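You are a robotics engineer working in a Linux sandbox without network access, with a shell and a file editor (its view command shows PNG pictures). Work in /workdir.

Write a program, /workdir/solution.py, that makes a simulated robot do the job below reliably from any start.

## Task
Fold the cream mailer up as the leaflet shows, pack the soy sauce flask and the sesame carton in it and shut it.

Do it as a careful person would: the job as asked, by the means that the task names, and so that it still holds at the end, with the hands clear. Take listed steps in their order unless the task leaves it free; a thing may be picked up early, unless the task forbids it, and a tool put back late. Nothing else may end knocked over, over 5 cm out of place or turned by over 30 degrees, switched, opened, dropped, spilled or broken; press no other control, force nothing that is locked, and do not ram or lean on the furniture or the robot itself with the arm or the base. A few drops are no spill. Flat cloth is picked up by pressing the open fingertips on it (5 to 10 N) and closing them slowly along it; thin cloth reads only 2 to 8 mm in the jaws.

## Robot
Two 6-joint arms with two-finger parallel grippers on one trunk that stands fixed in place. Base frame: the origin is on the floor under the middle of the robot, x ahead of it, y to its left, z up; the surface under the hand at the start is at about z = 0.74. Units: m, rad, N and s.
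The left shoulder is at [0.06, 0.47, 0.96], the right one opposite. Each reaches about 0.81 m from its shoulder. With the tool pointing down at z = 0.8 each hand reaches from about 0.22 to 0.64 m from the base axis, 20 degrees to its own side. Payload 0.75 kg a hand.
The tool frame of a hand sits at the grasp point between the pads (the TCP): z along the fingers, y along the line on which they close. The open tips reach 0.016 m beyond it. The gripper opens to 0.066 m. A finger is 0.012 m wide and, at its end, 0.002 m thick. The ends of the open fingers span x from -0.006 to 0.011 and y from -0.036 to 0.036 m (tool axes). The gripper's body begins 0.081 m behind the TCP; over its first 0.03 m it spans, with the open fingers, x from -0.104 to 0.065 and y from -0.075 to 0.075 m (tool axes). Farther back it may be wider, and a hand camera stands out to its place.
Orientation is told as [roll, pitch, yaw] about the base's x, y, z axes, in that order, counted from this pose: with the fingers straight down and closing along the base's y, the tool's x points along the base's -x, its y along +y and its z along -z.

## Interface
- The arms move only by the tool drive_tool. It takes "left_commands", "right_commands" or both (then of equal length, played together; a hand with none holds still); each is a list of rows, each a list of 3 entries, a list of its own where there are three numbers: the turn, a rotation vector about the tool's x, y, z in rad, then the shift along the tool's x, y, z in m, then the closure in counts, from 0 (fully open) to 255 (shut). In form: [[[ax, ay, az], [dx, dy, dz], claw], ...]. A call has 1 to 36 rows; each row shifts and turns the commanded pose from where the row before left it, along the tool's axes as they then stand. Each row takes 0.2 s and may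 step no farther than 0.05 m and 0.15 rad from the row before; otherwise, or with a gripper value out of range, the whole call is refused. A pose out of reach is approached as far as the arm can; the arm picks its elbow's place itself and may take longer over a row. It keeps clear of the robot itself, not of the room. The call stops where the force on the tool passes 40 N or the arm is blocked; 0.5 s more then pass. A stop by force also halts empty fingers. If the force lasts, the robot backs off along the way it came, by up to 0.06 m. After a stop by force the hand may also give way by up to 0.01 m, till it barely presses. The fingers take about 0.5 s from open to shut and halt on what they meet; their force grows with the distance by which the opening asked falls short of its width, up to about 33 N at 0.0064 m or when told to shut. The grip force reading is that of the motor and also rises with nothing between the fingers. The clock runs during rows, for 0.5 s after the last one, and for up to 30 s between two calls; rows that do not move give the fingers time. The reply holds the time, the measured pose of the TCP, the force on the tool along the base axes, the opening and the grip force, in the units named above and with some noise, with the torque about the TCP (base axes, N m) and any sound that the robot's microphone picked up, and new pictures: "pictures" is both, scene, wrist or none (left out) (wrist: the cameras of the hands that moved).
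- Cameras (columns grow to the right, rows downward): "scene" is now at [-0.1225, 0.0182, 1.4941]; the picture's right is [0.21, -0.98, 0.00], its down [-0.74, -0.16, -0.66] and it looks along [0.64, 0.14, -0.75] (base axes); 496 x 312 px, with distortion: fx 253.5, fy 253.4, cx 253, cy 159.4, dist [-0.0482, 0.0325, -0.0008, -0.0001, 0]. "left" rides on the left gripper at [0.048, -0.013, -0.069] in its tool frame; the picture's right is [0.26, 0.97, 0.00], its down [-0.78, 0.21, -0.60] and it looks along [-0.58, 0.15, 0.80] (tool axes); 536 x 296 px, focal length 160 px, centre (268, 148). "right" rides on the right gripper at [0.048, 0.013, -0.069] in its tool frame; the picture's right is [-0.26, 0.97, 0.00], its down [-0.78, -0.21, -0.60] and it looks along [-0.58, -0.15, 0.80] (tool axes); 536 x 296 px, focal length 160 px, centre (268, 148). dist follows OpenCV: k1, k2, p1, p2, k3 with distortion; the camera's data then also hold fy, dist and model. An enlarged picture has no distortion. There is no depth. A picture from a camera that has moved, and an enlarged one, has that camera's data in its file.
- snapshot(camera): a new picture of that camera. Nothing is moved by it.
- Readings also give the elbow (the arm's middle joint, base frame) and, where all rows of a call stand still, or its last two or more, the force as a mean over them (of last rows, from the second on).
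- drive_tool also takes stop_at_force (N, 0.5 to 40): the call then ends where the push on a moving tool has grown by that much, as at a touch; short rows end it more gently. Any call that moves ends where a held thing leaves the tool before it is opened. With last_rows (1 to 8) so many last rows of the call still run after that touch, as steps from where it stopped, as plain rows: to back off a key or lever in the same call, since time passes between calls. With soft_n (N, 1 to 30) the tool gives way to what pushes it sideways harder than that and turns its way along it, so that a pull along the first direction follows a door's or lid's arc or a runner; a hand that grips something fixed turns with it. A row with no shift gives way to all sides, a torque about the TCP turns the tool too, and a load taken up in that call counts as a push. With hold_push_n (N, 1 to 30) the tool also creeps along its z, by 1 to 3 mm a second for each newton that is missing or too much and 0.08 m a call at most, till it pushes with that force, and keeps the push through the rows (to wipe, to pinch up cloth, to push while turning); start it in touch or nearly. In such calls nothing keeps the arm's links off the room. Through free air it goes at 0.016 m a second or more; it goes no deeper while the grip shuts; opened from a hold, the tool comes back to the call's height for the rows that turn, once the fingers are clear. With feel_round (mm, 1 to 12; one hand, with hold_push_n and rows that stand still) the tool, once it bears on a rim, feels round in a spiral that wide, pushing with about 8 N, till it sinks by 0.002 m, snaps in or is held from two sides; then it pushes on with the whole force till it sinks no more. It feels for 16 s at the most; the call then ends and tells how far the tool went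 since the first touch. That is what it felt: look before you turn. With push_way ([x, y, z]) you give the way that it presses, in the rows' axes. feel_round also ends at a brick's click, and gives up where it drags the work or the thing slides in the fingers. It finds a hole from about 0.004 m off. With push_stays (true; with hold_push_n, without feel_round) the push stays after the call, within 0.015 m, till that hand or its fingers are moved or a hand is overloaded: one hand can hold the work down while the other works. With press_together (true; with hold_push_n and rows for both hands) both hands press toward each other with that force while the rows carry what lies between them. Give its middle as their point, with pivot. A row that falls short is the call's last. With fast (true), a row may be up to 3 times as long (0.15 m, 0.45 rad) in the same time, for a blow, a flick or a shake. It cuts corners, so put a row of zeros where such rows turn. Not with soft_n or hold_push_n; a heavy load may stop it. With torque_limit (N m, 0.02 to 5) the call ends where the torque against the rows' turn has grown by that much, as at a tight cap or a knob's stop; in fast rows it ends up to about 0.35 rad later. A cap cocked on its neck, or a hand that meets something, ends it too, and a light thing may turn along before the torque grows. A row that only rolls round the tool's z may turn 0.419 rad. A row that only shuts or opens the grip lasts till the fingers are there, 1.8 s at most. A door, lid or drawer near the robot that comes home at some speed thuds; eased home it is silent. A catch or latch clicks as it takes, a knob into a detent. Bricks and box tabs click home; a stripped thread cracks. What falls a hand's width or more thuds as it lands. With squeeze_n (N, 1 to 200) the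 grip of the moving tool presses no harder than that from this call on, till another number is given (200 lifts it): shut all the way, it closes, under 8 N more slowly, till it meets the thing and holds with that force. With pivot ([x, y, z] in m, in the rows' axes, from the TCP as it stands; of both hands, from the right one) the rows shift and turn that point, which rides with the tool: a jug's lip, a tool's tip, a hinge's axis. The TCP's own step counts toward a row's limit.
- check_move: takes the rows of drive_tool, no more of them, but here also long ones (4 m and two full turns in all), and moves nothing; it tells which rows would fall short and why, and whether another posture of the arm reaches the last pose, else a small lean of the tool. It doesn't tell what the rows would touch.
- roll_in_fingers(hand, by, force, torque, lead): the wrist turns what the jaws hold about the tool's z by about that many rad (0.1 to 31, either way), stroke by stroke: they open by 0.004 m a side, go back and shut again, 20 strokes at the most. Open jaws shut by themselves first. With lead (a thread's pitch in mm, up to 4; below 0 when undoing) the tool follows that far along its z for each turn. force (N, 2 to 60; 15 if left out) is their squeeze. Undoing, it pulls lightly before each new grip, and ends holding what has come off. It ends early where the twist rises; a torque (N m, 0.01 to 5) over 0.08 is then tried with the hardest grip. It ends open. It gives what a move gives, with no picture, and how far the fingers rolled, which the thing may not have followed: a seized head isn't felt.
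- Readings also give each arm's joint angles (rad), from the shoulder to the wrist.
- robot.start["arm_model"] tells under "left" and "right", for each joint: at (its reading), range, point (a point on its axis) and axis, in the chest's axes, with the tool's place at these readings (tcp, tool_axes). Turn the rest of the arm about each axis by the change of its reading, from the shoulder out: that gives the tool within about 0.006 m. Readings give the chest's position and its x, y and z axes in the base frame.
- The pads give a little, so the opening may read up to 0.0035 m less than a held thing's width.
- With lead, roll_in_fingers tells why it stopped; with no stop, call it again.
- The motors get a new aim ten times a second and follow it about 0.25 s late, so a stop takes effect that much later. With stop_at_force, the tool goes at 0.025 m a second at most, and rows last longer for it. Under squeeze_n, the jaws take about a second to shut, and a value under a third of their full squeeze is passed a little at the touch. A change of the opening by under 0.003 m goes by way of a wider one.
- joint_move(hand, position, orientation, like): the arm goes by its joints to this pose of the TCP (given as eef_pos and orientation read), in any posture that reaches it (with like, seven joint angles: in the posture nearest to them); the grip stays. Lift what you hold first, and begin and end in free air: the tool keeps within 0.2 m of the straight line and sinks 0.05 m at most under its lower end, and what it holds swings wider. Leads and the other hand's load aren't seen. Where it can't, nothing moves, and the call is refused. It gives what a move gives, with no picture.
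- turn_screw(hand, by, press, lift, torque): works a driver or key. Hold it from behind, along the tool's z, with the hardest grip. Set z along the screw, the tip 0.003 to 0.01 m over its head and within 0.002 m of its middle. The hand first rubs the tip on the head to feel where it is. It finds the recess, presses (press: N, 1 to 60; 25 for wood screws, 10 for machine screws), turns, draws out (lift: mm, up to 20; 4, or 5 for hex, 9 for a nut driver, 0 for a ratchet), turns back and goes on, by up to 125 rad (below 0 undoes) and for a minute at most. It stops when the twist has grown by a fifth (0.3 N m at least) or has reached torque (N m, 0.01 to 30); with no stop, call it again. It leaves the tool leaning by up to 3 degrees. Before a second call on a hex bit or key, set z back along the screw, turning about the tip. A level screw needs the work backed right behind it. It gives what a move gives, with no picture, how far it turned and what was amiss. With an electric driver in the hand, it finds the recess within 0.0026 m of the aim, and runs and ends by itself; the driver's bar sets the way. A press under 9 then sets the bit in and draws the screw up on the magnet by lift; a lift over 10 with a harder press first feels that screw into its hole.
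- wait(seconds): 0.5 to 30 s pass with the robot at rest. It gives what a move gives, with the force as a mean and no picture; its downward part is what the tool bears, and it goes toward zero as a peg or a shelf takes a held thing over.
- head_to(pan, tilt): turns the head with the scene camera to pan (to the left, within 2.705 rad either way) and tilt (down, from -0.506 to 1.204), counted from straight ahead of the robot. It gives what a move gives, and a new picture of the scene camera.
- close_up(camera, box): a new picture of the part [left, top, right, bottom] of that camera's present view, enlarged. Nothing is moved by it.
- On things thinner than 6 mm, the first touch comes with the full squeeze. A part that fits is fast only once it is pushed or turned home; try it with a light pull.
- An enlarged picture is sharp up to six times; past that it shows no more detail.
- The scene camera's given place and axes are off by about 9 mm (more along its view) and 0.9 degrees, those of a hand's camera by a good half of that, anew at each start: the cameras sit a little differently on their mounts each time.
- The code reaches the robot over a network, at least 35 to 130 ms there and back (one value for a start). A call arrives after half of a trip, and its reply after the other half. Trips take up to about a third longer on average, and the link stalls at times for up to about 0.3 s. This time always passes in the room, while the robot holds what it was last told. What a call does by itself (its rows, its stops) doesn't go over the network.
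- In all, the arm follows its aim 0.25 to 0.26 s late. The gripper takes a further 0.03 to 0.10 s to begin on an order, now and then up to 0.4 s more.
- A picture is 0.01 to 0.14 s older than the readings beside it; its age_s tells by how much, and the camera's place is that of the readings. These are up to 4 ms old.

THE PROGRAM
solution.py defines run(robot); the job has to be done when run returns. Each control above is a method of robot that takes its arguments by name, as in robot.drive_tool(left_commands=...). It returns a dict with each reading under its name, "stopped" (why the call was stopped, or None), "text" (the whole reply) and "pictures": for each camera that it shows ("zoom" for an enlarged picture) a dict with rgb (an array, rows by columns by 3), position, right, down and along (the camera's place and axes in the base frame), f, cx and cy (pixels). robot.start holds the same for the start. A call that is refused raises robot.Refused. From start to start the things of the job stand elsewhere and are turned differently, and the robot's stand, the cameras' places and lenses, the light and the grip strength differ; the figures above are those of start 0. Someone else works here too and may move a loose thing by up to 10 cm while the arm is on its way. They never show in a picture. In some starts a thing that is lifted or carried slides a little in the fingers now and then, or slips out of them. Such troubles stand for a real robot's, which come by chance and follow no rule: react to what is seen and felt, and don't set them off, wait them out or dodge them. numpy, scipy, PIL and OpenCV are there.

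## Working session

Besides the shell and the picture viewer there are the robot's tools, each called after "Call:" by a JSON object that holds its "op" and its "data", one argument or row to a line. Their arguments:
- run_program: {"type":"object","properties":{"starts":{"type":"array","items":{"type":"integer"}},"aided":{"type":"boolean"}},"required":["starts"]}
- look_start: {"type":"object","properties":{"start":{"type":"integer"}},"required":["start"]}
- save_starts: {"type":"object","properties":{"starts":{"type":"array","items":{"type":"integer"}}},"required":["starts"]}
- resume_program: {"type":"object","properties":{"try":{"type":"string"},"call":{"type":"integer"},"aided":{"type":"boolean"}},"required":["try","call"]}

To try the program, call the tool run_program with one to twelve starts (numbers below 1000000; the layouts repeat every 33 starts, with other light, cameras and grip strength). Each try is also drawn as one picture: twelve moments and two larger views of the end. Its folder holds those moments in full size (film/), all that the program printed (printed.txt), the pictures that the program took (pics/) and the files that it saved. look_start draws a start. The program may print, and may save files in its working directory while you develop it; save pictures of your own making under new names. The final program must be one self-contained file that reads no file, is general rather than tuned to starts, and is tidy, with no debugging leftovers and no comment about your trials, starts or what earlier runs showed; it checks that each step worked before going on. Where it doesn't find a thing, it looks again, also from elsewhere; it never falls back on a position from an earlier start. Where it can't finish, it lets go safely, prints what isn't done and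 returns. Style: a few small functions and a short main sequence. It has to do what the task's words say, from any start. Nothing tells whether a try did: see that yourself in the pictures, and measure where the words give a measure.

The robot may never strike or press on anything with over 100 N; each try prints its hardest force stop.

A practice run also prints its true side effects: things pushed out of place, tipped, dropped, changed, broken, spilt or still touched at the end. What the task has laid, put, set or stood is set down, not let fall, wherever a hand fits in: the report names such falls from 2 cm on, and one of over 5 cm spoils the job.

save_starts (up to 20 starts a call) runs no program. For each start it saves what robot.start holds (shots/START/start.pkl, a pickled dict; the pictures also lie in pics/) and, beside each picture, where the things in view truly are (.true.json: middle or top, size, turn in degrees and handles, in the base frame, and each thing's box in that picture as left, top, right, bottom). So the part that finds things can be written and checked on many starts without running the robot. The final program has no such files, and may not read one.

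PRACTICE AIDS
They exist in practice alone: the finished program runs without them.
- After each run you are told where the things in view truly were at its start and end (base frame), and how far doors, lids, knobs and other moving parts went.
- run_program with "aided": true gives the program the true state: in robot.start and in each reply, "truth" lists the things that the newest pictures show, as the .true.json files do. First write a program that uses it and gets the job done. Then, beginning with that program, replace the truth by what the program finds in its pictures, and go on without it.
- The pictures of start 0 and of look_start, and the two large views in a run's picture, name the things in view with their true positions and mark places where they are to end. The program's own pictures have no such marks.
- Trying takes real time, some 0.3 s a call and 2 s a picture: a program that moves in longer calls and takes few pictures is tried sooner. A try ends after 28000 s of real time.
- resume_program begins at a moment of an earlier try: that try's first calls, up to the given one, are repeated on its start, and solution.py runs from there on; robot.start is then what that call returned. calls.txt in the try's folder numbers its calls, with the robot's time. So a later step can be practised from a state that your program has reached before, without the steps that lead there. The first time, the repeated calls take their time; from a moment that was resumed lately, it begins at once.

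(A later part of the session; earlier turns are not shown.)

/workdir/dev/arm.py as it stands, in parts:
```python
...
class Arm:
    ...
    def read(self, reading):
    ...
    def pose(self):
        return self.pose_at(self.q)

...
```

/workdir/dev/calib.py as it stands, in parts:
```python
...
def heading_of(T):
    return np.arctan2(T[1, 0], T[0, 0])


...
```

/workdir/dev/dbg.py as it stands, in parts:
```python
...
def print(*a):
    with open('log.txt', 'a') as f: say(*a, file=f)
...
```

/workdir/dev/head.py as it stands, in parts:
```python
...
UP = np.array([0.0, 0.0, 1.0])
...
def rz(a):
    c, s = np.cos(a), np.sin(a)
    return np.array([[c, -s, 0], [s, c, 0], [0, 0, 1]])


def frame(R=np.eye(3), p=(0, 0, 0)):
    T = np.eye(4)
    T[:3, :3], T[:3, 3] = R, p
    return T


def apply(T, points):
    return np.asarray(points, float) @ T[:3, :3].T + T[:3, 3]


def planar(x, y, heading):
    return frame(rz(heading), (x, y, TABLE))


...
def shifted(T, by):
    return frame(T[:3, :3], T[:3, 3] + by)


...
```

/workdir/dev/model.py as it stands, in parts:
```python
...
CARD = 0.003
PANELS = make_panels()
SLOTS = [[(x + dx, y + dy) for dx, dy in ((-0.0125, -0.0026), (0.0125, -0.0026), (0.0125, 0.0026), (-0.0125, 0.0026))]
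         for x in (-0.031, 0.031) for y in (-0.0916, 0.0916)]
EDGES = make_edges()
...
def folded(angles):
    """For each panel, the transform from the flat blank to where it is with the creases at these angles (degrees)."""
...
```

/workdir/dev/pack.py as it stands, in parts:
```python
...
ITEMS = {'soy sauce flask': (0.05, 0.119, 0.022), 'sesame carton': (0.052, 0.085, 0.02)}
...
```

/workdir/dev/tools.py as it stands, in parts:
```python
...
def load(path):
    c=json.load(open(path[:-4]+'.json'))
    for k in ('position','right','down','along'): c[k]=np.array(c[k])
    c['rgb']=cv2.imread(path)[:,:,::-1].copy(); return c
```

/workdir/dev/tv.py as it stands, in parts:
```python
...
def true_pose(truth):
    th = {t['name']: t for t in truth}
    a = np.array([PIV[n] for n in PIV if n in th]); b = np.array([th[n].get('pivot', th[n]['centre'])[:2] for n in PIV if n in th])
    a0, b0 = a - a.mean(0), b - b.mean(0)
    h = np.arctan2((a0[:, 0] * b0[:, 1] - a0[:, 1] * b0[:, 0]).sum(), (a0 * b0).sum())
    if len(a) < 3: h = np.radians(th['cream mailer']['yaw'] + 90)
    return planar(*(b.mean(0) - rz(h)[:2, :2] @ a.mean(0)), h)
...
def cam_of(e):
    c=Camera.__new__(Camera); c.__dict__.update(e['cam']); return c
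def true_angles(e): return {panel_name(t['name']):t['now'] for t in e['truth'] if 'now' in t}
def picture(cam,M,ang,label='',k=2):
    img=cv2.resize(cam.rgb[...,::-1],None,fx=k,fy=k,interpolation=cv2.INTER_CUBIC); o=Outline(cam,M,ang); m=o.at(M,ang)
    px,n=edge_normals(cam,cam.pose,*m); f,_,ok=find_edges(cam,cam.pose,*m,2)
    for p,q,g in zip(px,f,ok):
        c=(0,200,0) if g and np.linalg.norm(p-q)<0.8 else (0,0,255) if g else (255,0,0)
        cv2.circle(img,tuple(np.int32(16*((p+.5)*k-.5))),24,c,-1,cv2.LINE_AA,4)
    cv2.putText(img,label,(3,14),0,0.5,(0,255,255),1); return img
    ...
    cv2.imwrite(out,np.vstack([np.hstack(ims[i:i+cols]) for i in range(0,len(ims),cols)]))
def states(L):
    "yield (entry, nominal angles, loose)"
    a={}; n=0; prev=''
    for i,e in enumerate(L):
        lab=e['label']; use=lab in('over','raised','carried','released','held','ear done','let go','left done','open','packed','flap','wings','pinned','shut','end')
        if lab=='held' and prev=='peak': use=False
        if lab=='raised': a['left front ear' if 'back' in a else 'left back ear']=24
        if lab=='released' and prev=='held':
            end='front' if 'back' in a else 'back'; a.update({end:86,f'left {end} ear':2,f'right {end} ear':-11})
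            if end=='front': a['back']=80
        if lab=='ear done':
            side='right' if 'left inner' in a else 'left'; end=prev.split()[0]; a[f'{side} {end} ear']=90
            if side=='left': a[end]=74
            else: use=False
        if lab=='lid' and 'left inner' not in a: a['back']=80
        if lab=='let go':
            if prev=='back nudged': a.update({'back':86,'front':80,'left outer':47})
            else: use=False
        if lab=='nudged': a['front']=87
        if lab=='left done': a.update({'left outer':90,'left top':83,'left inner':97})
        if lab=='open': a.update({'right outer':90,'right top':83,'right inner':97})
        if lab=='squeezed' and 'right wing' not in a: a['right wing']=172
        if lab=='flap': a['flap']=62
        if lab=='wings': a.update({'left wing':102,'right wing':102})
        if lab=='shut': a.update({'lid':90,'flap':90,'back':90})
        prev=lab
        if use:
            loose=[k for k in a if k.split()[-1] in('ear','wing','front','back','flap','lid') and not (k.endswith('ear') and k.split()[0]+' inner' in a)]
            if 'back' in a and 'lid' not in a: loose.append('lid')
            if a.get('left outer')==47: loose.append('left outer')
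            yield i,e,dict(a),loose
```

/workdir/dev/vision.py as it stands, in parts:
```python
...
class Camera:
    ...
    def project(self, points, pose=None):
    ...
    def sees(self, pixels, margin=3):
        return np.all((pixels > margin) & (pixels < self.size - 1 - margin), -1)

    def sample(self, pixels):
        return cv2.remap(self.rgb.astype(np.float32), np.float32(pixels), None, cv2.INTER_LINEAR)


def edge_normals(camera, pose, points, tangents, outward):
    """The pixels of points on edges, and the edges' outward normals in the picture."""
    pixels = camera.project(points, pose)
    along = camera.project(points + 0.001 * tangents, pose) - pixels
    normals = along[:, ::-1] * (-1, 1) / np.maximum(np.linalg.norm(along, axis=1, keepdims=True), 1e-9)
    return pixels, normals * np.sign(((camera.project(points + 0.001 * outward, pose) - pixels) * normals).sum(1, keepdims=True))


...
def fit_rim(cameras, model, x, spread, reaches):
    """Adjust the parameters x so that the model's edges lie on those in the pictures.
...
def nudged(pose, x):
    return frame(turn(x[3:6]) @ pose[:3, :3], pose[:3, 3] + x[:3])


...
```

View /tmp/a.png

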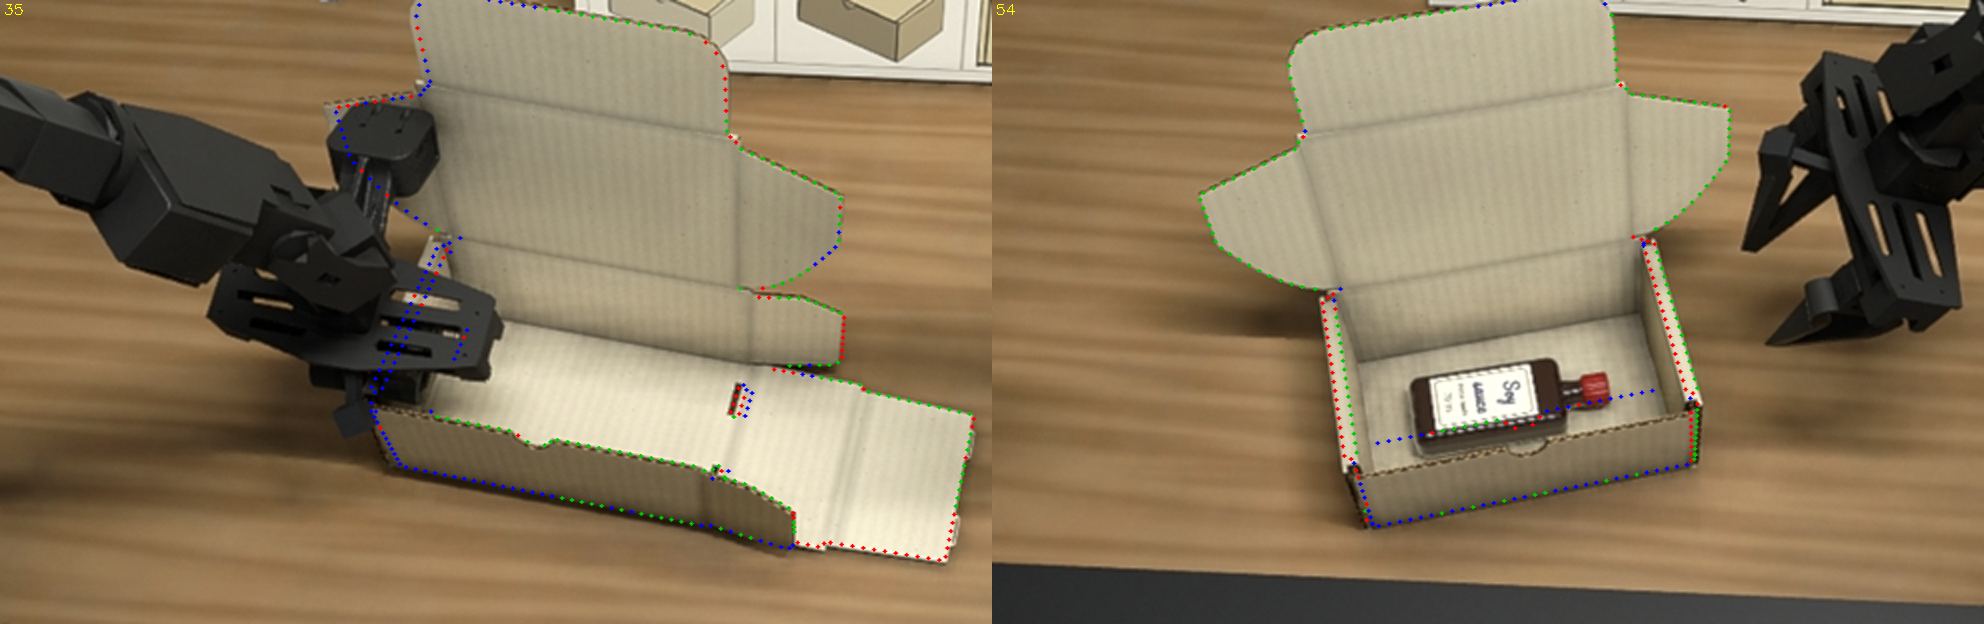

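```bash
cd /workdir; cat > /tmp/s.py <<'E'
exec(open('/workdir/dev/tv.py').read())
import collections
D=collections.OrderedDict()
for r in (4,5,6,7,8):
    L=pickle.load(open(f'/workdir/runs/056_start{r}/log.pkl','rb')); n=collections.Counter()
    for i,e in enumerate(L):
        if e['M'] is None or e['W'] is None: continue
        n[e['label']]+=1
        t=next((t for t in e['truth'] if t['name']=='cream mailer'),None)
        if t is None: continue
        d=np.linalg.inv(e['M'])@e['W']@true_pose(e['truth'])
        D.setdefault((e['label'],n[e['label']]),[]).append('%3.0f%3.0f%5.1f t%.0f'%(*(d[:2,3]*1000),np.degrees(heading_of(d)),t['tilt']))
for k,d in D.items():
    if k[0] in('over','raised','carried','released','held','ear done','let go','left done','open','packed','flap','wings','pinned','shut','end','eased','145','down','aloft'): print(('%s %d'%k).ljust(12),' |'.join(d))
E
python3 /tmp/s.py
```

```text
over 1         0  0  0.0 t0 |  0 -0 -0.0 t0 | -0  0  0.0 t0 |  0  0 -0.0 t0 |  0  0 -0.0 t0
raised 1       1 -2  0.7 t0 |  1 -1  0.1 t0 |  0 -3  0.8 t0 |  1 -3  1.1 t0 |  0 -2  0.3 t0
held 1        -0 -7  1.3 t3 | -8 -6 -0.1 t2 |-12  1 -5.2 t3 |-12 -3 -1.7 t4 | -4 -4 -0.8 t3
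released 1    -5 -1 -4.0 t0 | -8 -1 -4.2 t0 | -1  2 -4.0 t0 | -9  2 -3.5 t0 | -5 -0 -4.1 t0
raised 2       2 -3  1.3 t0 | -0 -2  1.0 t0 |  1  0  2.0 t0 |  2 -1  1.8 t0 |  1 -1  1.7 t0
held 2        15 -6  0.9 t2 |  4 -6 -2.3 t1 | 14 -4  0.5 t2 | 13 -3  3.3 t3 | 16 -4  1.5 t2
released 2    10 -2  6.0 t0 |  6 -3  4.0 t0 | 10 -1  5.1 t0 |  5 -8  4.1 t0 |  8 -3  4.5 t0
held 3        -0  1 -0.1 t0 |  0  0  0.3 t0 |  1  1 -0.1 t0 | -0  1  0.1 t0 |  0  0  0.1 t0
ear done 1     0 -0  0.0 t0 | -1 -0 -0.0 t0 |  0  0  0.0 t0 |  0 -0  0.0 t0 |  0  0 -0.3 t0
ear done 2     0 -0  0.0 t0 |  0  0 -0.0 t0 |  0  0  0.0 t0 |  0 -0  0.0 t0 | -0 -0  0.3 t0
held 4        -1 -1 -1.2 t0 | -0  1 -1.3 t0 | -1 -0 -0.5 t0 |  2  1 -0.9 t0 |  0  0 -1.0 t1
let go 1     -16 -2 -0.8 t0 |-14 -3 -1.1 t0 |-10 -3 -1.2 t0 |-13 -1 -0.9 t0 |-10 -2 -0.8 t0
held 5         0  1 -0.3 t0 |  1  1  0.0 t0 |  1  3 -0.1 t0 |  1  2 -0.0 t0 |  0  1 -0.3 t0
released 3     1 -0 -0.2 t0 |  2  0 -0.3 t0 |  0  0  0.0 t0 |  0  0 -0.1 t0 |  1 -0  0.0 t0
145 1          0  0  0.0 t0 |  0  0  0.0 t0 |  0 -0 -0.0 t0 |  1  0 -0.2 t0 | -0 -0  0.2 t0
eased 1       -1 -0  0.2 t0 | -2 -0  0.1 t0 | -0  1 -0.0 t0 |  1  0 -0.1 t0 | -2  0  0.3 t0
eased 2       -1 -0  0.0 t0 | -3 -3 -1.0 t0 | -5  0 -1.1 t2 | -4  1 -0.6 t2 | -5 -1 -0.6 t1
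left done 1    3 -2 -0.1 t2 |  1 -1 -0.3 t1 |  3 -1 -0.4 t1 |  5 -3 -0.5 t1 |  1 -1  0.0 t2
aloft 1        0 -1  0.0 t2 | -0 -0  0.0 t2 | -1 -1  0.1 t2 |  0 -0 -0.0 t2 | -1 -2  0.2 t2
ear done 3     1 -1  0.6 t2 |  0 -1  0.4 t2 | -1 -0  0.2 t2 |  1 -0  0.1 t2 | -1 -2 -0.2 t1
ear done 4    -1 -2 -0.1 t2 | -2 -1 -0.8 t2 | -2 -1 -0.5 t2 |  0 -1 -0.2 t2 | -2 -3 -0.7 t1
down 1         0 -1 -0.1 t1 | -2 -2 -0.5 t1 | -1  1 -0.1 t1 |  0 -0 -0.2 t1 | -2 -2 -0.4 t1
145 2          1  4  0.2 t1 | -1  1 -0.2 t0 | -2  3 -0.2 t2 | -1  4 -0.2 t2 | -0  3 -0.1 t1
eased 3       -3  2 -0.6 t1
open 1        -2  1 -0.4 t0 | -3 -2 -1.1 t0 | -4  0 -0.7 t0 | -4 -1 -0.5 t0 | -5 -1 -0.7 t0
let go 2       2 -2  2.1 t0 |  1 -1  0.7 t0 |  2 -1  1.6 t0 |  3 -2  1.6 t0 |  2 -2  2.1 t0
packed 1       2 -2  2.1 t0 |  1 -1  0.9 t0 |  2 -2  1.5 t0 |  3 -2  1.5 t0 |  2 -2  2.2 t0
let go 3       1 -0  0.3 t0 |  0 -0 -0.1 t0 |  0  0  0.5 t0 |  1 -0  0.8 t0 |  1 -0  0.4 t0
packed 2       1 -0  0.4 t0 |  0 -0 -0.0 t0 |  0  0  0.5 t0 |  1 -0  0.7 t0 |  1 -0  0.3 t0
held 6        -0 -0  0.2 t1 | -1  0  0.4 t1 | -0 -0  0.3 t2 | -1 -0  0.1 t1 | -0 -0  0.2 t2
held 7        -0  1 -0.2 t1 | -0 -0 -0.9 t0 |  1 -1 -0.2 t1 |  0 -1 -0.1 t1 | -0  0 -0.6 t0
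flap 1         1  2  0.2 t0 |  2  2  0.3 t0 |  2  2  0.2 t0 |  3  2  0.5 t0 |  4  1 -0.7 t0
wings 1       -0 -1 -0.8 t0 | -1  0 -0.3 t0 |  1  0  0.0 t0 |  0 -3  0.2 t0 |  0 -3  0.1 t0
pinned 1       0  0 -0.0 t0 |  0 -0  0.0 t0 |  0 -0 -0.3 t0 | -0 -0  0.1 t0 |  0 -0 -0.1 t0
pinned 2       0  0 -0.0 t0 |  0 -0  0.0 t0 |  0 -0 -0.3 t0 | -0 -0  0.1 t0 |  0 -0 -0.1 t0
let go 4      -1  2  1.0 t0 | -4  4  2.5 t0 | -2  2  1.3 t0 | -2  2  1.2 t0 | -2  1  1.4 t0
shut 1        -2  2  0.9 t0 | -6  7  2.1 t0 | -7  5  1.7 t0 | -5  5  1.0 t0 | -5  6  1.1 t0
end 1          0  0 -0.1 t0 | -0  0  0.0 t0 | -0  0 -0.1 t0 | -0  0  0.1 t0 | -0  0  0.2 t0
```

```bash
cd /workdir; cat > dev/track.py <<'E'

# ---------------------------------------------------------------- following the mailer as it is folded

def make_layout():
    """The flat blank as a map, a cell a millimetre: the number of the panel there, or 0."""
    layout = np.zeros((800, 800), np.uint8)
    for number, outline in [*enumerate((panel[3] for panel in PANELS.values()), 1), *((0, slot) for slot in SLOTS)]:
        cv2.fillPoly(layout, [np.int32(np.round(16 * (1000 * np.array(outline)[:, ::-1] + 400)))], number, shift=4)
    return layout


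LAYOUT = make_layout()


def first_hits(eye, points, frames):
    """Along the ray from the eye through each point: where card is first met (1 at the point), and how well that face is lit."""
    depth, light = np.full(len(points), np.inf), np.full(len(points), -1.0)
    for number, name in enumerate(PANELS, 1):
        origin, ends = (apply(np.linalg.inv(frames[name]), p) for p in (eye, points))
        t = (CARD * (origin[2] > 0) - origin[2]) / (ends[:, 2] - origin[2])
        cells = np.clip(np.round(1000 * (origin + t[:, None] * (ends - origin)) + 400), 0, 799).astype(int)
        nearer = (LAYOUT[cells[:, 0], cells[:, 1]] == number) & (t > 0) & (t < depth)
        depth[nearer], light[nearer] = t[nearer], np.sign(origin[2]) * frames[name][2, 2]
    return depth, light


class Outline:
    """The edges that a camera sees on the mailer in about this state, each with its brighter side inward."""

    def __init__(self, camera, M, angles):
        frames, eye = folded(angles), apply(np.linalg.inv(M), camera.pose[:3, 3])
        self.panels, flat, normals = (np.array(column) for column in zip(*EDGES))
        facing = {name: apply(np.linalg.inv(T), eye) for name, T in frames.items()}
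        sight = np.array([facing[name] for name in self.panels])
        self.points, self.normals = np.c_[flat, CARD * (sight[:, 2] > 0)], np.c_[normals, np.zeros(len(flat))]
        points, _, outward = self.at(np.eye(4), angles)
        (depth, inside), (beyond, outside) = (first_hits(eye, points + d * outward, frames) for d in (-0.002, 0.003))
        slant = ((sight - self.points) * self.normals).sum(1)
        darker = outside > inside
        keep = ((np.abs(depth - 1) < 0.002) & (np.abs(inside - outside) > 0.45) & (np.abs(sight[:, 2]) > 0.2 * np.abs(slant)) &
                (beyond > np.where(darker, 1.02, 0.995)) & ((inside > 0.4) | (points[:, 2] > 0.01)))
        self.points[darker & (slant > 0), 2] = CARD - self.points[darker & (slant > 0), 2]
        self.points += 0.001 * self.normals * np.char.endswith(self.panels, 'top')[:, None]
        self.normals[darker] *= -1
        self.panels, self.points, self.normals = self.panels[keep], self.points[keep], self.normals[keep]

    def at(self, M, angles):
        """The points, their tangents and outward normals."""
        frames = folded(angles)
        T = M @ np.array([frames[name] for name in self.panels])
        points, tangents, outward = (np.einsum('nij,nj->ni', T[:, :3, :3], v) for v in (self.points, np.cross(UP, self.normals), self.normals))
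        return points + T[:, :3, 3], tangents, outward


def search_mailer(camera, M, angles, reach, sweep, step):
    """The best rough pose on a grid around M."""
    outline = Outline(camera, M, angles)
    span = step * camera.focal[0] / np.linalg.norm(M[:3, 3] - camera.pose[:3, 3])
    blue = camera.rgb[..., 2].astype(np.float32)
    slopes = np.dstack(np.gradient(cv2.GaussianBlur(np.log(np.maximum(blue, np.percentile(blue, 35))), (0, 0), 0.6 * span))[::-1])
    slopes /= np.linalg.norm(slopes, axis=2, keepdims=True) + 0.08 / span
    grid = np.arange(-round(reach / step), round(reach / step) + 1) * step
    shifts = np.array([(x, y, 0) for x in grid for y in grid])
    best = -np.inf, None
    for angle in np.linspace(-sweep, sweep, 2 * int(0.12 * sweep / step) + 1):
        T = M @ frame(rz(angle))
        edges = outline.at(T, angles)
        pixels = np.float32(camera.project(edges[0] + shifts[:, None]))
        score = -(cv2.remap(slopes, pixels, None, cv2.INTER_LINEAR) * edge_normals(camera, camera.pose, *edges)[1]).sum((1, 2))
        if score.max() > best[0]:
            best = score.max(), shifted(T, shifts[score.argmax()])
    return best[1]


def fit_mailer(camera, M, angles, loose, held):
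    """Adjust the pose and the loose creases to the picture. Returns them and the share of edge points that fit."""
    def state(x):
        return nudged(M, x), {**angles, **dict(zip(loose, x[6:]))}

    x = np.r_[np.zeros(6), [angles.get(name, 0) for name in loose]]
    give = 1 if held else 0.01
    spread = np.r_[0.002, 0.002, 0.001 * give, 0.01 * give, 0.01 * give, 0.02, [2.0] * len(loose)]
    for reaches in ((8, 5), (4, 3, 2)):
        outline = Outline(camera, *state(x))
        x, (count,) = fit_rim([camera], lambda x: [(camera.pose, *outline.at(*state(x)))], x, spread, reaches)
    M, angles = state(x)
    pixels = camera.project(outline.at(M, angles)[0])
    clear = camera.sees(pixels) & (camera.sample(pixels[:, None])[:, 0, 0] > 50)
    return planar(*M[:2, 3], heading_of(M)), angles, count / clear.sum()
E
python3 - <<'E'
s=open('/workdir/dev/tv.py').read()
s=s[:s.index('def states')]+'''def states(L):
    "yield (entry, nominal angles, loose, held)"
    a={}; n=0; prev=''
    for i,e in enumerate(L):
        lab=e['label']; use=lab in('over','raised','carried','released','held','ear done','let go','left done','open','packed','flap','wings','pinned','shut','end')
        if lab=='held' and prev=='peak': use=False
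        if lab=='raised': a['left front ear' if 'back' in a else 'left back ear']=25
        if lab=='released' and prev=='held':
            end='front' if 'back' in a else 'back'; a.update({end:86,f'left {end} ear':3,f'right {end} ear':-10})
            if end=='front': a['back']=80
        if lab=='ear done':
            side='right' if 'left inner' in a else 'left'; end=prev.split()[0]; a[f'{side} {end} ear']=90
            if side=='left': a[end]=74
            else: use=False
        if lab=='lid' and 'left inner' not in a: a['back']=80
        if lab=='let go':
            if prev=='back nudged': a.update({'back':86,'front':80,'left outer':47})
            else: use=False
        if lab=='nudged': a['front']=87
        if lab=='left done': a.update({'left outer':90,'left top':83,'left inner':97,'front':85,'back':85.5})
        if lab=='open': a.update({'right outer':90,'right top':83,'right inner':97})
        if lab=='squeezed' and 'right wing' not in a: a['right wing']=172
        if lab=='flap': a['flap']=63
        if lab=='wings': a.update({'left wing':100,'right wing':104})
        if lab=='shut': a.update({'lid':91,'flap':88,'back':90.5})
        held=lab=='left done' or (lab=='held' and prev in('lid','squeezed')) or lab=='flap'
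        prev=lab
        if use:
            loose=[k for k in a if k.split()[-1] in('ear','wing','flap','lid') and not (k.endswith('ear') and k.split()[0]+' inner' in a)]
            if 'left inner' not in a: loose+=[k for k in ('front','back') if k in a]
            if 'back' in a and 'lid' not in a: loose.append('lid')
            if a.get('left outer')==47: loose.append('left outer')
            yield i,e,dict(a),loose,held
'''
open('/workdir/dev/tv.py','w').write(s)
E
cat > /tmp/t.py <<'E'
exec(open('/workdir/dev/tv.py').read())
import collections
from multiprocessing import Pool
cv2.setNumThreads(1)
def one(r):
    L=pickle.load(open('/workdir/runs/%s/log.pkl'%r,'rb')); n=collections.Counter(); out=[]
    for i,e,a,loose,held in states(L):
        n[e['label']]+=1
        cam=cam_of(e); T=e['W']@true_pose(e['truth']); t=time.time()
        S=search_mailer(cam,e['M'],a,0.021,0.13,0.003)
        M,ang,mis=fit_mailer(cam,S,a,loose,held)
        d=np.linalg.inv(T)@M; ta=true_angles(e)
        out.append(((e['label'],n[e['label']]),'%4.1f%5.1f%5.1f %2.0f'%(*(d[:2,3]*1000),np.degrees(heading_of(d)),100*mis)))
    return out
D=collections.OrderedDict()
for out in Pool(2).map(one,sys.argv[1:]):
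    for k,s in out: D.setdefault(k,[]).append(s)
for k,d in D.items(): print(('%s %d'%k).ljust(11),'|'.join(d))
E
export OMP_NUM_THREADS=1; time python3 /tmp/t.py 056_start{4,5,6,7,8}
```

```text
over 1       0.0  0.2  0.0 97|-0.0  0.1  0.0 98|-0.0  0.0 -0.0 96|-0.1  0.2  0.0 81|-0.0 -0.0  0.0 98
raised 1    -0.1  0.1 -0.1 90| 0.0  0.1 -0.0 88| 0.4 -0.1 -0.1 90|-0.1  0.2 -0.1 79| 0.3 -0.2  0.0 88
released 1  -0.1  0.1 -0.1 90| 0.1  0.9  0.1 85|-0.5  0.5 -0.2 89| 0.1 -0.1  0.1 91|-0.0 -0.0 -0.1 88
raised 2    -0.3  0.4  0.2 92| 0.2  0.9  0.1 88|-0.5  0.6 -0.1 87|-0.4 -0.0  0.1 86|-0.4 -0.0  0.3 86
released 2   0.2  0.8 -0.1 91| 1.5  0.7  0.3 86|-0.2  0.5 -0.2 88| 0.2  0.1  0.1 87| 0.5 -0.2 -0.1 88
held 1       0.6  0.3  0.0 88| 0.5  0.8 -0.1 82| 0.0  0.8 -0.3 85| 0.6  0.6  0.1 83| 0.3  0.0 -0.2 84
ear done 1   0.5  0.3  0.0 84| 1.0  0.9  0.0 85|-0.0  0.5 -0.3 84| 0.6  0.5  0.1 84| 0.1 -0.0  0.0 83
ear done 2   0.3  0.3  0.1 85| 0.9  0.8  0.1 83|-0.1  0.5 -0.3 85| 0.5  0.5  0.1 83| 0.4 -0.1 -0.2 81
held 2       0.1  0.3  0.4 89| 1.7  1.3  0.5 83|-0.2  0.4 -0.1 90|-0.2 -0.0 -0.0 88| 0.3 -0.2  0.4 84
let go 1     0.4  0.1 -0.0 88| 0.7  0.5  0.1 89|-0.1  0.7 -0.2 91| 0.5  0.3  0.1 90| 0.1 -0.3 -0.2 85
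held 3       0.3  0.2  0.2 83|-0.1  0.9  0.0 82|-0.1  0.5 -0.0 87|-0.1  0.6  0.1 84| 0.3 -0.4  0.2 80
released 3   0.1  0.6  0.1 77|-0.0  0.6 -0.1 80|-0.5  0.6 -0.1 79| 0.0  0.6  0.2 78|-0.1 -0.0 -0.1 76
left done 1  1.1  0.8 -0.3 71| 0.6  0.9 -0.2 76| 2.0  1.6 -0.7 75| 0.7  0.3 -0.6 75| 1.0  0.2 -0.4 67
open 1       0.6  0.3  0.1 76| 1.4  0.4  0.1 87| 0.4  0.7 -0.2 85|-1.6  0.5  0.2 89| 1.0  0.1 -0.1 78
packed 1     0.6  0.4 -0.0 89| 0.3  0.4  0.0 90|-0.3  0.9  0.0 89|-1.8  0.7  0.3 86| 0.0  0.1 -0.1 92
packed 2     0.3  0.3  0.1 91|-0.0  0.5  0.1 87|-0.0  0.5 -0.2 91|-1.7  0.7  0.2 87|-0.1  0.1  0.2 93
held 4       1.1  0.3  0.1 86| 0.9  0.3  0.1 84| 0.7  0.5 -0.1 83|-0.5  0.5  0.4 82| 0.5  0.1 -0.0 85
held 5       0.9  0.2  0.2 82| 0.3  0.6  0.1 78| 0.4  0.8 -0.0 81|-1.1  0.2 -0.0 81|-0.4 -0.2 -0.1 85
flap 1       1.1  0.5  0.1 75|-0.5  0.5 -0.2 73|-0.1  0.9 -0.1 71|-2.1  0.1 -0.1 74|-1.1 -0.3 -0.2 75
wings 1      0.6  0.3  0.0 84|-0.6  0.2  0.1 82|-0.3  1.0 -0.3 84|-1.9  0.5  0.0 86| 0.2 -0.0 -0.1 85
pinned 1     0.7  0.3  0.1 72|-0.4  0.3  0.1 72|-0.4  1.1  0.0 70|-1.6  1.0  0.0 85| 0.2  0.2 -0.0 77
pinned 2     0.7  0.3  0.1 72|-0.4  0.3  0.1 71|-0.4  1.1  0.0 69|-1.6  1.0  0.0 86| 0.2  0.2 -0.0 78
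shut 1      -0.4  0.6  0.1 82| 0.1  0.2  0.1 87|-0.9  1.0 -0.1 82|-2.2  0.5  0.0 79|-0.9  0.5 -0.0 86
end 1       -0.4  0.4  0.2 88| 1.1  0.1  0.0 90|-0.6  0.7  0.0 91|-0.8  0.1  0.0 84|-0.7  0.2 -0.3 92
real	1m19.009s
user	2m10.836s
sys	0m5.403s
```

```bash
cd /workdir; ls shots/3 shots/3/pics; python3 - <<'E'
import json,glob,cv2,numpy as np,collections
ims=[];names=collections.Counter()
for n in range(20):
    f=sorted(glob.glob(f'/workdir/shots/{n}/pics/*scene*.png'))[0]
    im=cv2.imread(f); t=json.load(open(f.replace('.png','.true.json')))
    t=t if isinstance(t,list) else t.get('things',t)
    for x in t:
        if not x['name'].startswith('cream mailer'): names[x['name']]+=1
    im=im[60:300,140:496]; cv2.putText(im,str(n),(3,14),0,0.5,(0,0,255),1); ims.append(im)
print(names)
cv2.imwrite('/tmp/a.png',np.vstack([np.hstack(ims[i:i+5]) for i in range(0,20,5)]))
E
```

```text
shots/3:
pics
start.pkl

shots/3/pics:
000_left.json
000_left.png
000_left.true.json
000_right.json
000_right.png
000_right.true.json
000_scene.json
000_scene.png
000_scene.true.json
Counter({'soy sauce flask': 20, 'sesame carton': 20, 'yellow board': 14})
```

View /tmp/a.png

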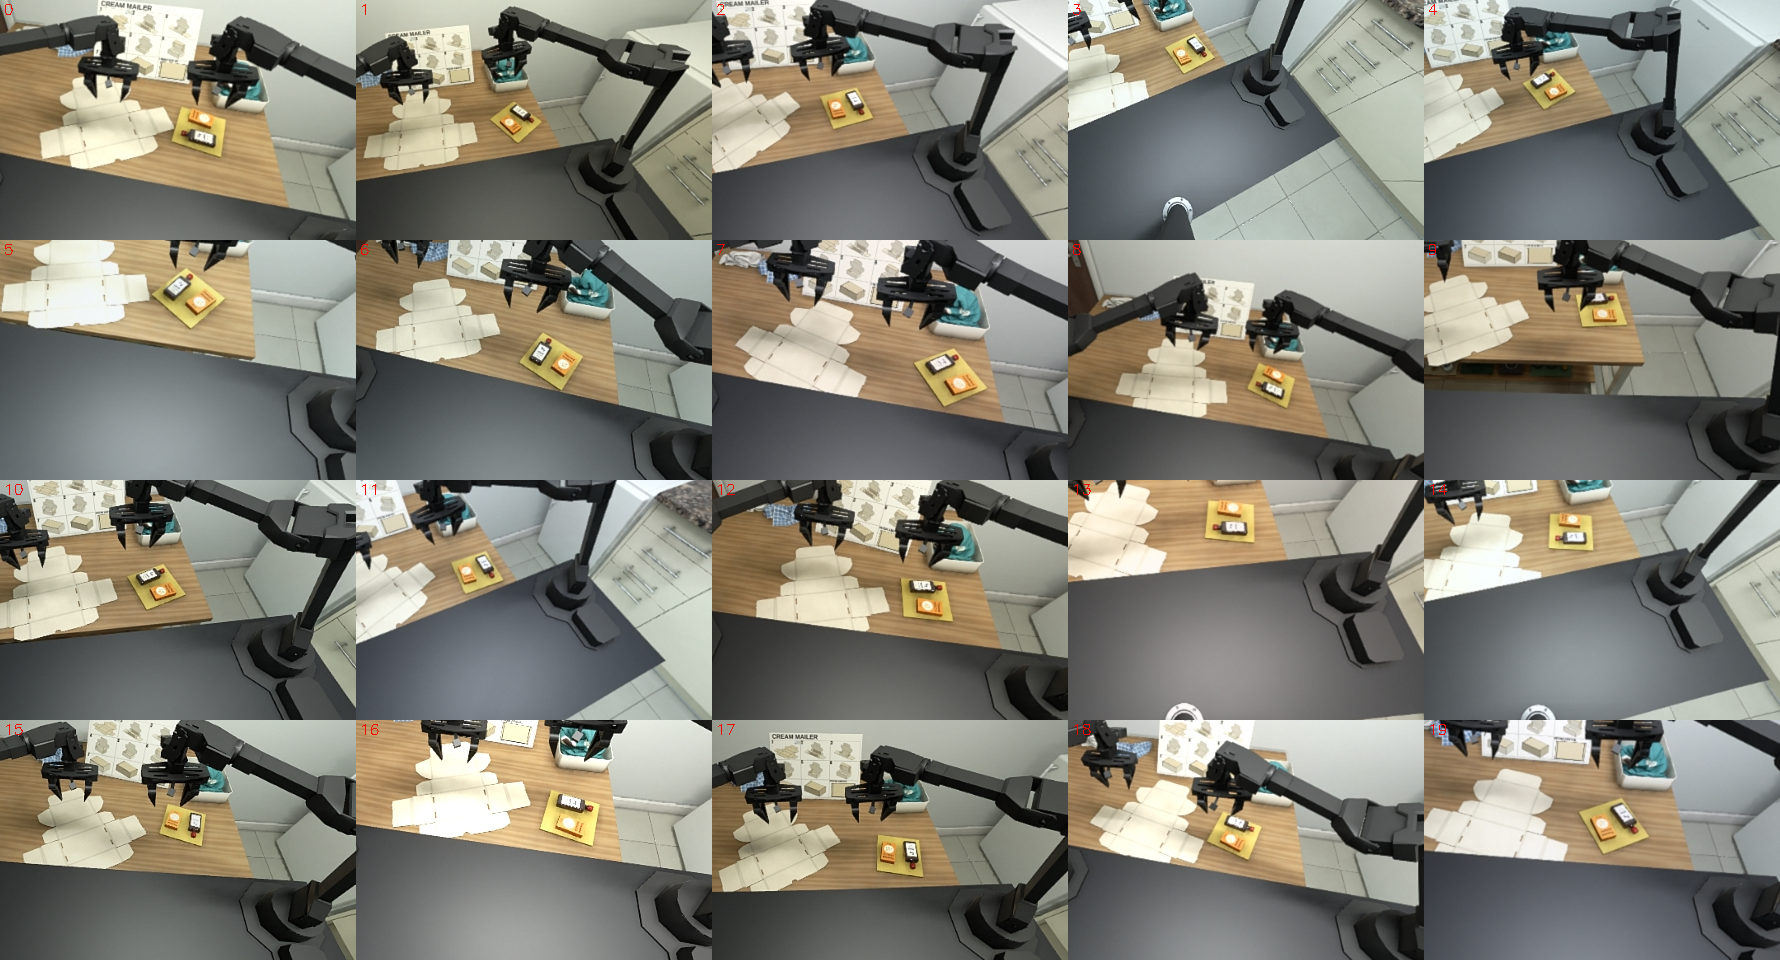

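```bash
cd /workdir; cat > /tmp/s.py <<'E'
exec(open('/workdir/dev/tv.py').read())
exec(open('/workdir/dev/pack.py').read().split('ITEM_GRIP')[0])
rows=[]
for r in ('056_start4','056_start7'):
    L=pickle.load(open(f'/workdir/runs/{r}/log.pkl','rb'))
    ims=[]
    H=[i for i,e in enumerate(L) if e['label']=='hover']
    for i,name in zip(H,ITEMS):
        for j in (i-1,i):
            e=L[j]; cam=cam_of(e); t=next(t for t in e['truth'] if t['name']==name)
            if j==i and r=='056_start4': print(t)
            T=e['W']@frame(rz(np.radians(t['yaw'])),(*t['centre'][:2],0.748+ITEMS[name][2]))
            g=np.arange(-0.08,0.08,0.0004); x,y=np.meshgrid(g,g,indexing='ij')
            im=cam.sample(cam.project(apply(T,np.dstack([x,y,0*x]))))[...,::-1].astype(np.uint8).copy()
            w,l,_=ITEMS[name]; cv2.rectangle(im,(int(200-l/.0008),int(200-w/.0008)),(int(200+l/.0008),int(200+w/.0008)),(255,0,0),1)
            ims.append(im)
    rows.append(np.hstack(ims))
rows.append(cv2.resize(np.hstack([cam_of(L[i]).rgb[...,::-1] for i in (H[0],H[0]+1,H[0]+2)]),(1600,296)))
cv2.imwrite('/tmp/a.png',np.vstack(rows))
E
python3 /tmp/s.py
```

```text
{'name': 'soy sauce flask', 'centre': [0.468, -0.222, 0.759], 'size': [0.05, 0.119, 0.022], 'yaw': -159.0, 'tilt': 0, 'foot_top_z': [0.748, 0.77]}
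{'name': 'sesame carton', 'centre': [0.387, -0.251, 0.758], 'size': [0.052, 0.085, 0.02], 'yaw': -166.0, 'tilt': 0, 'foot_top_z': [0.748, 0.768]}
```

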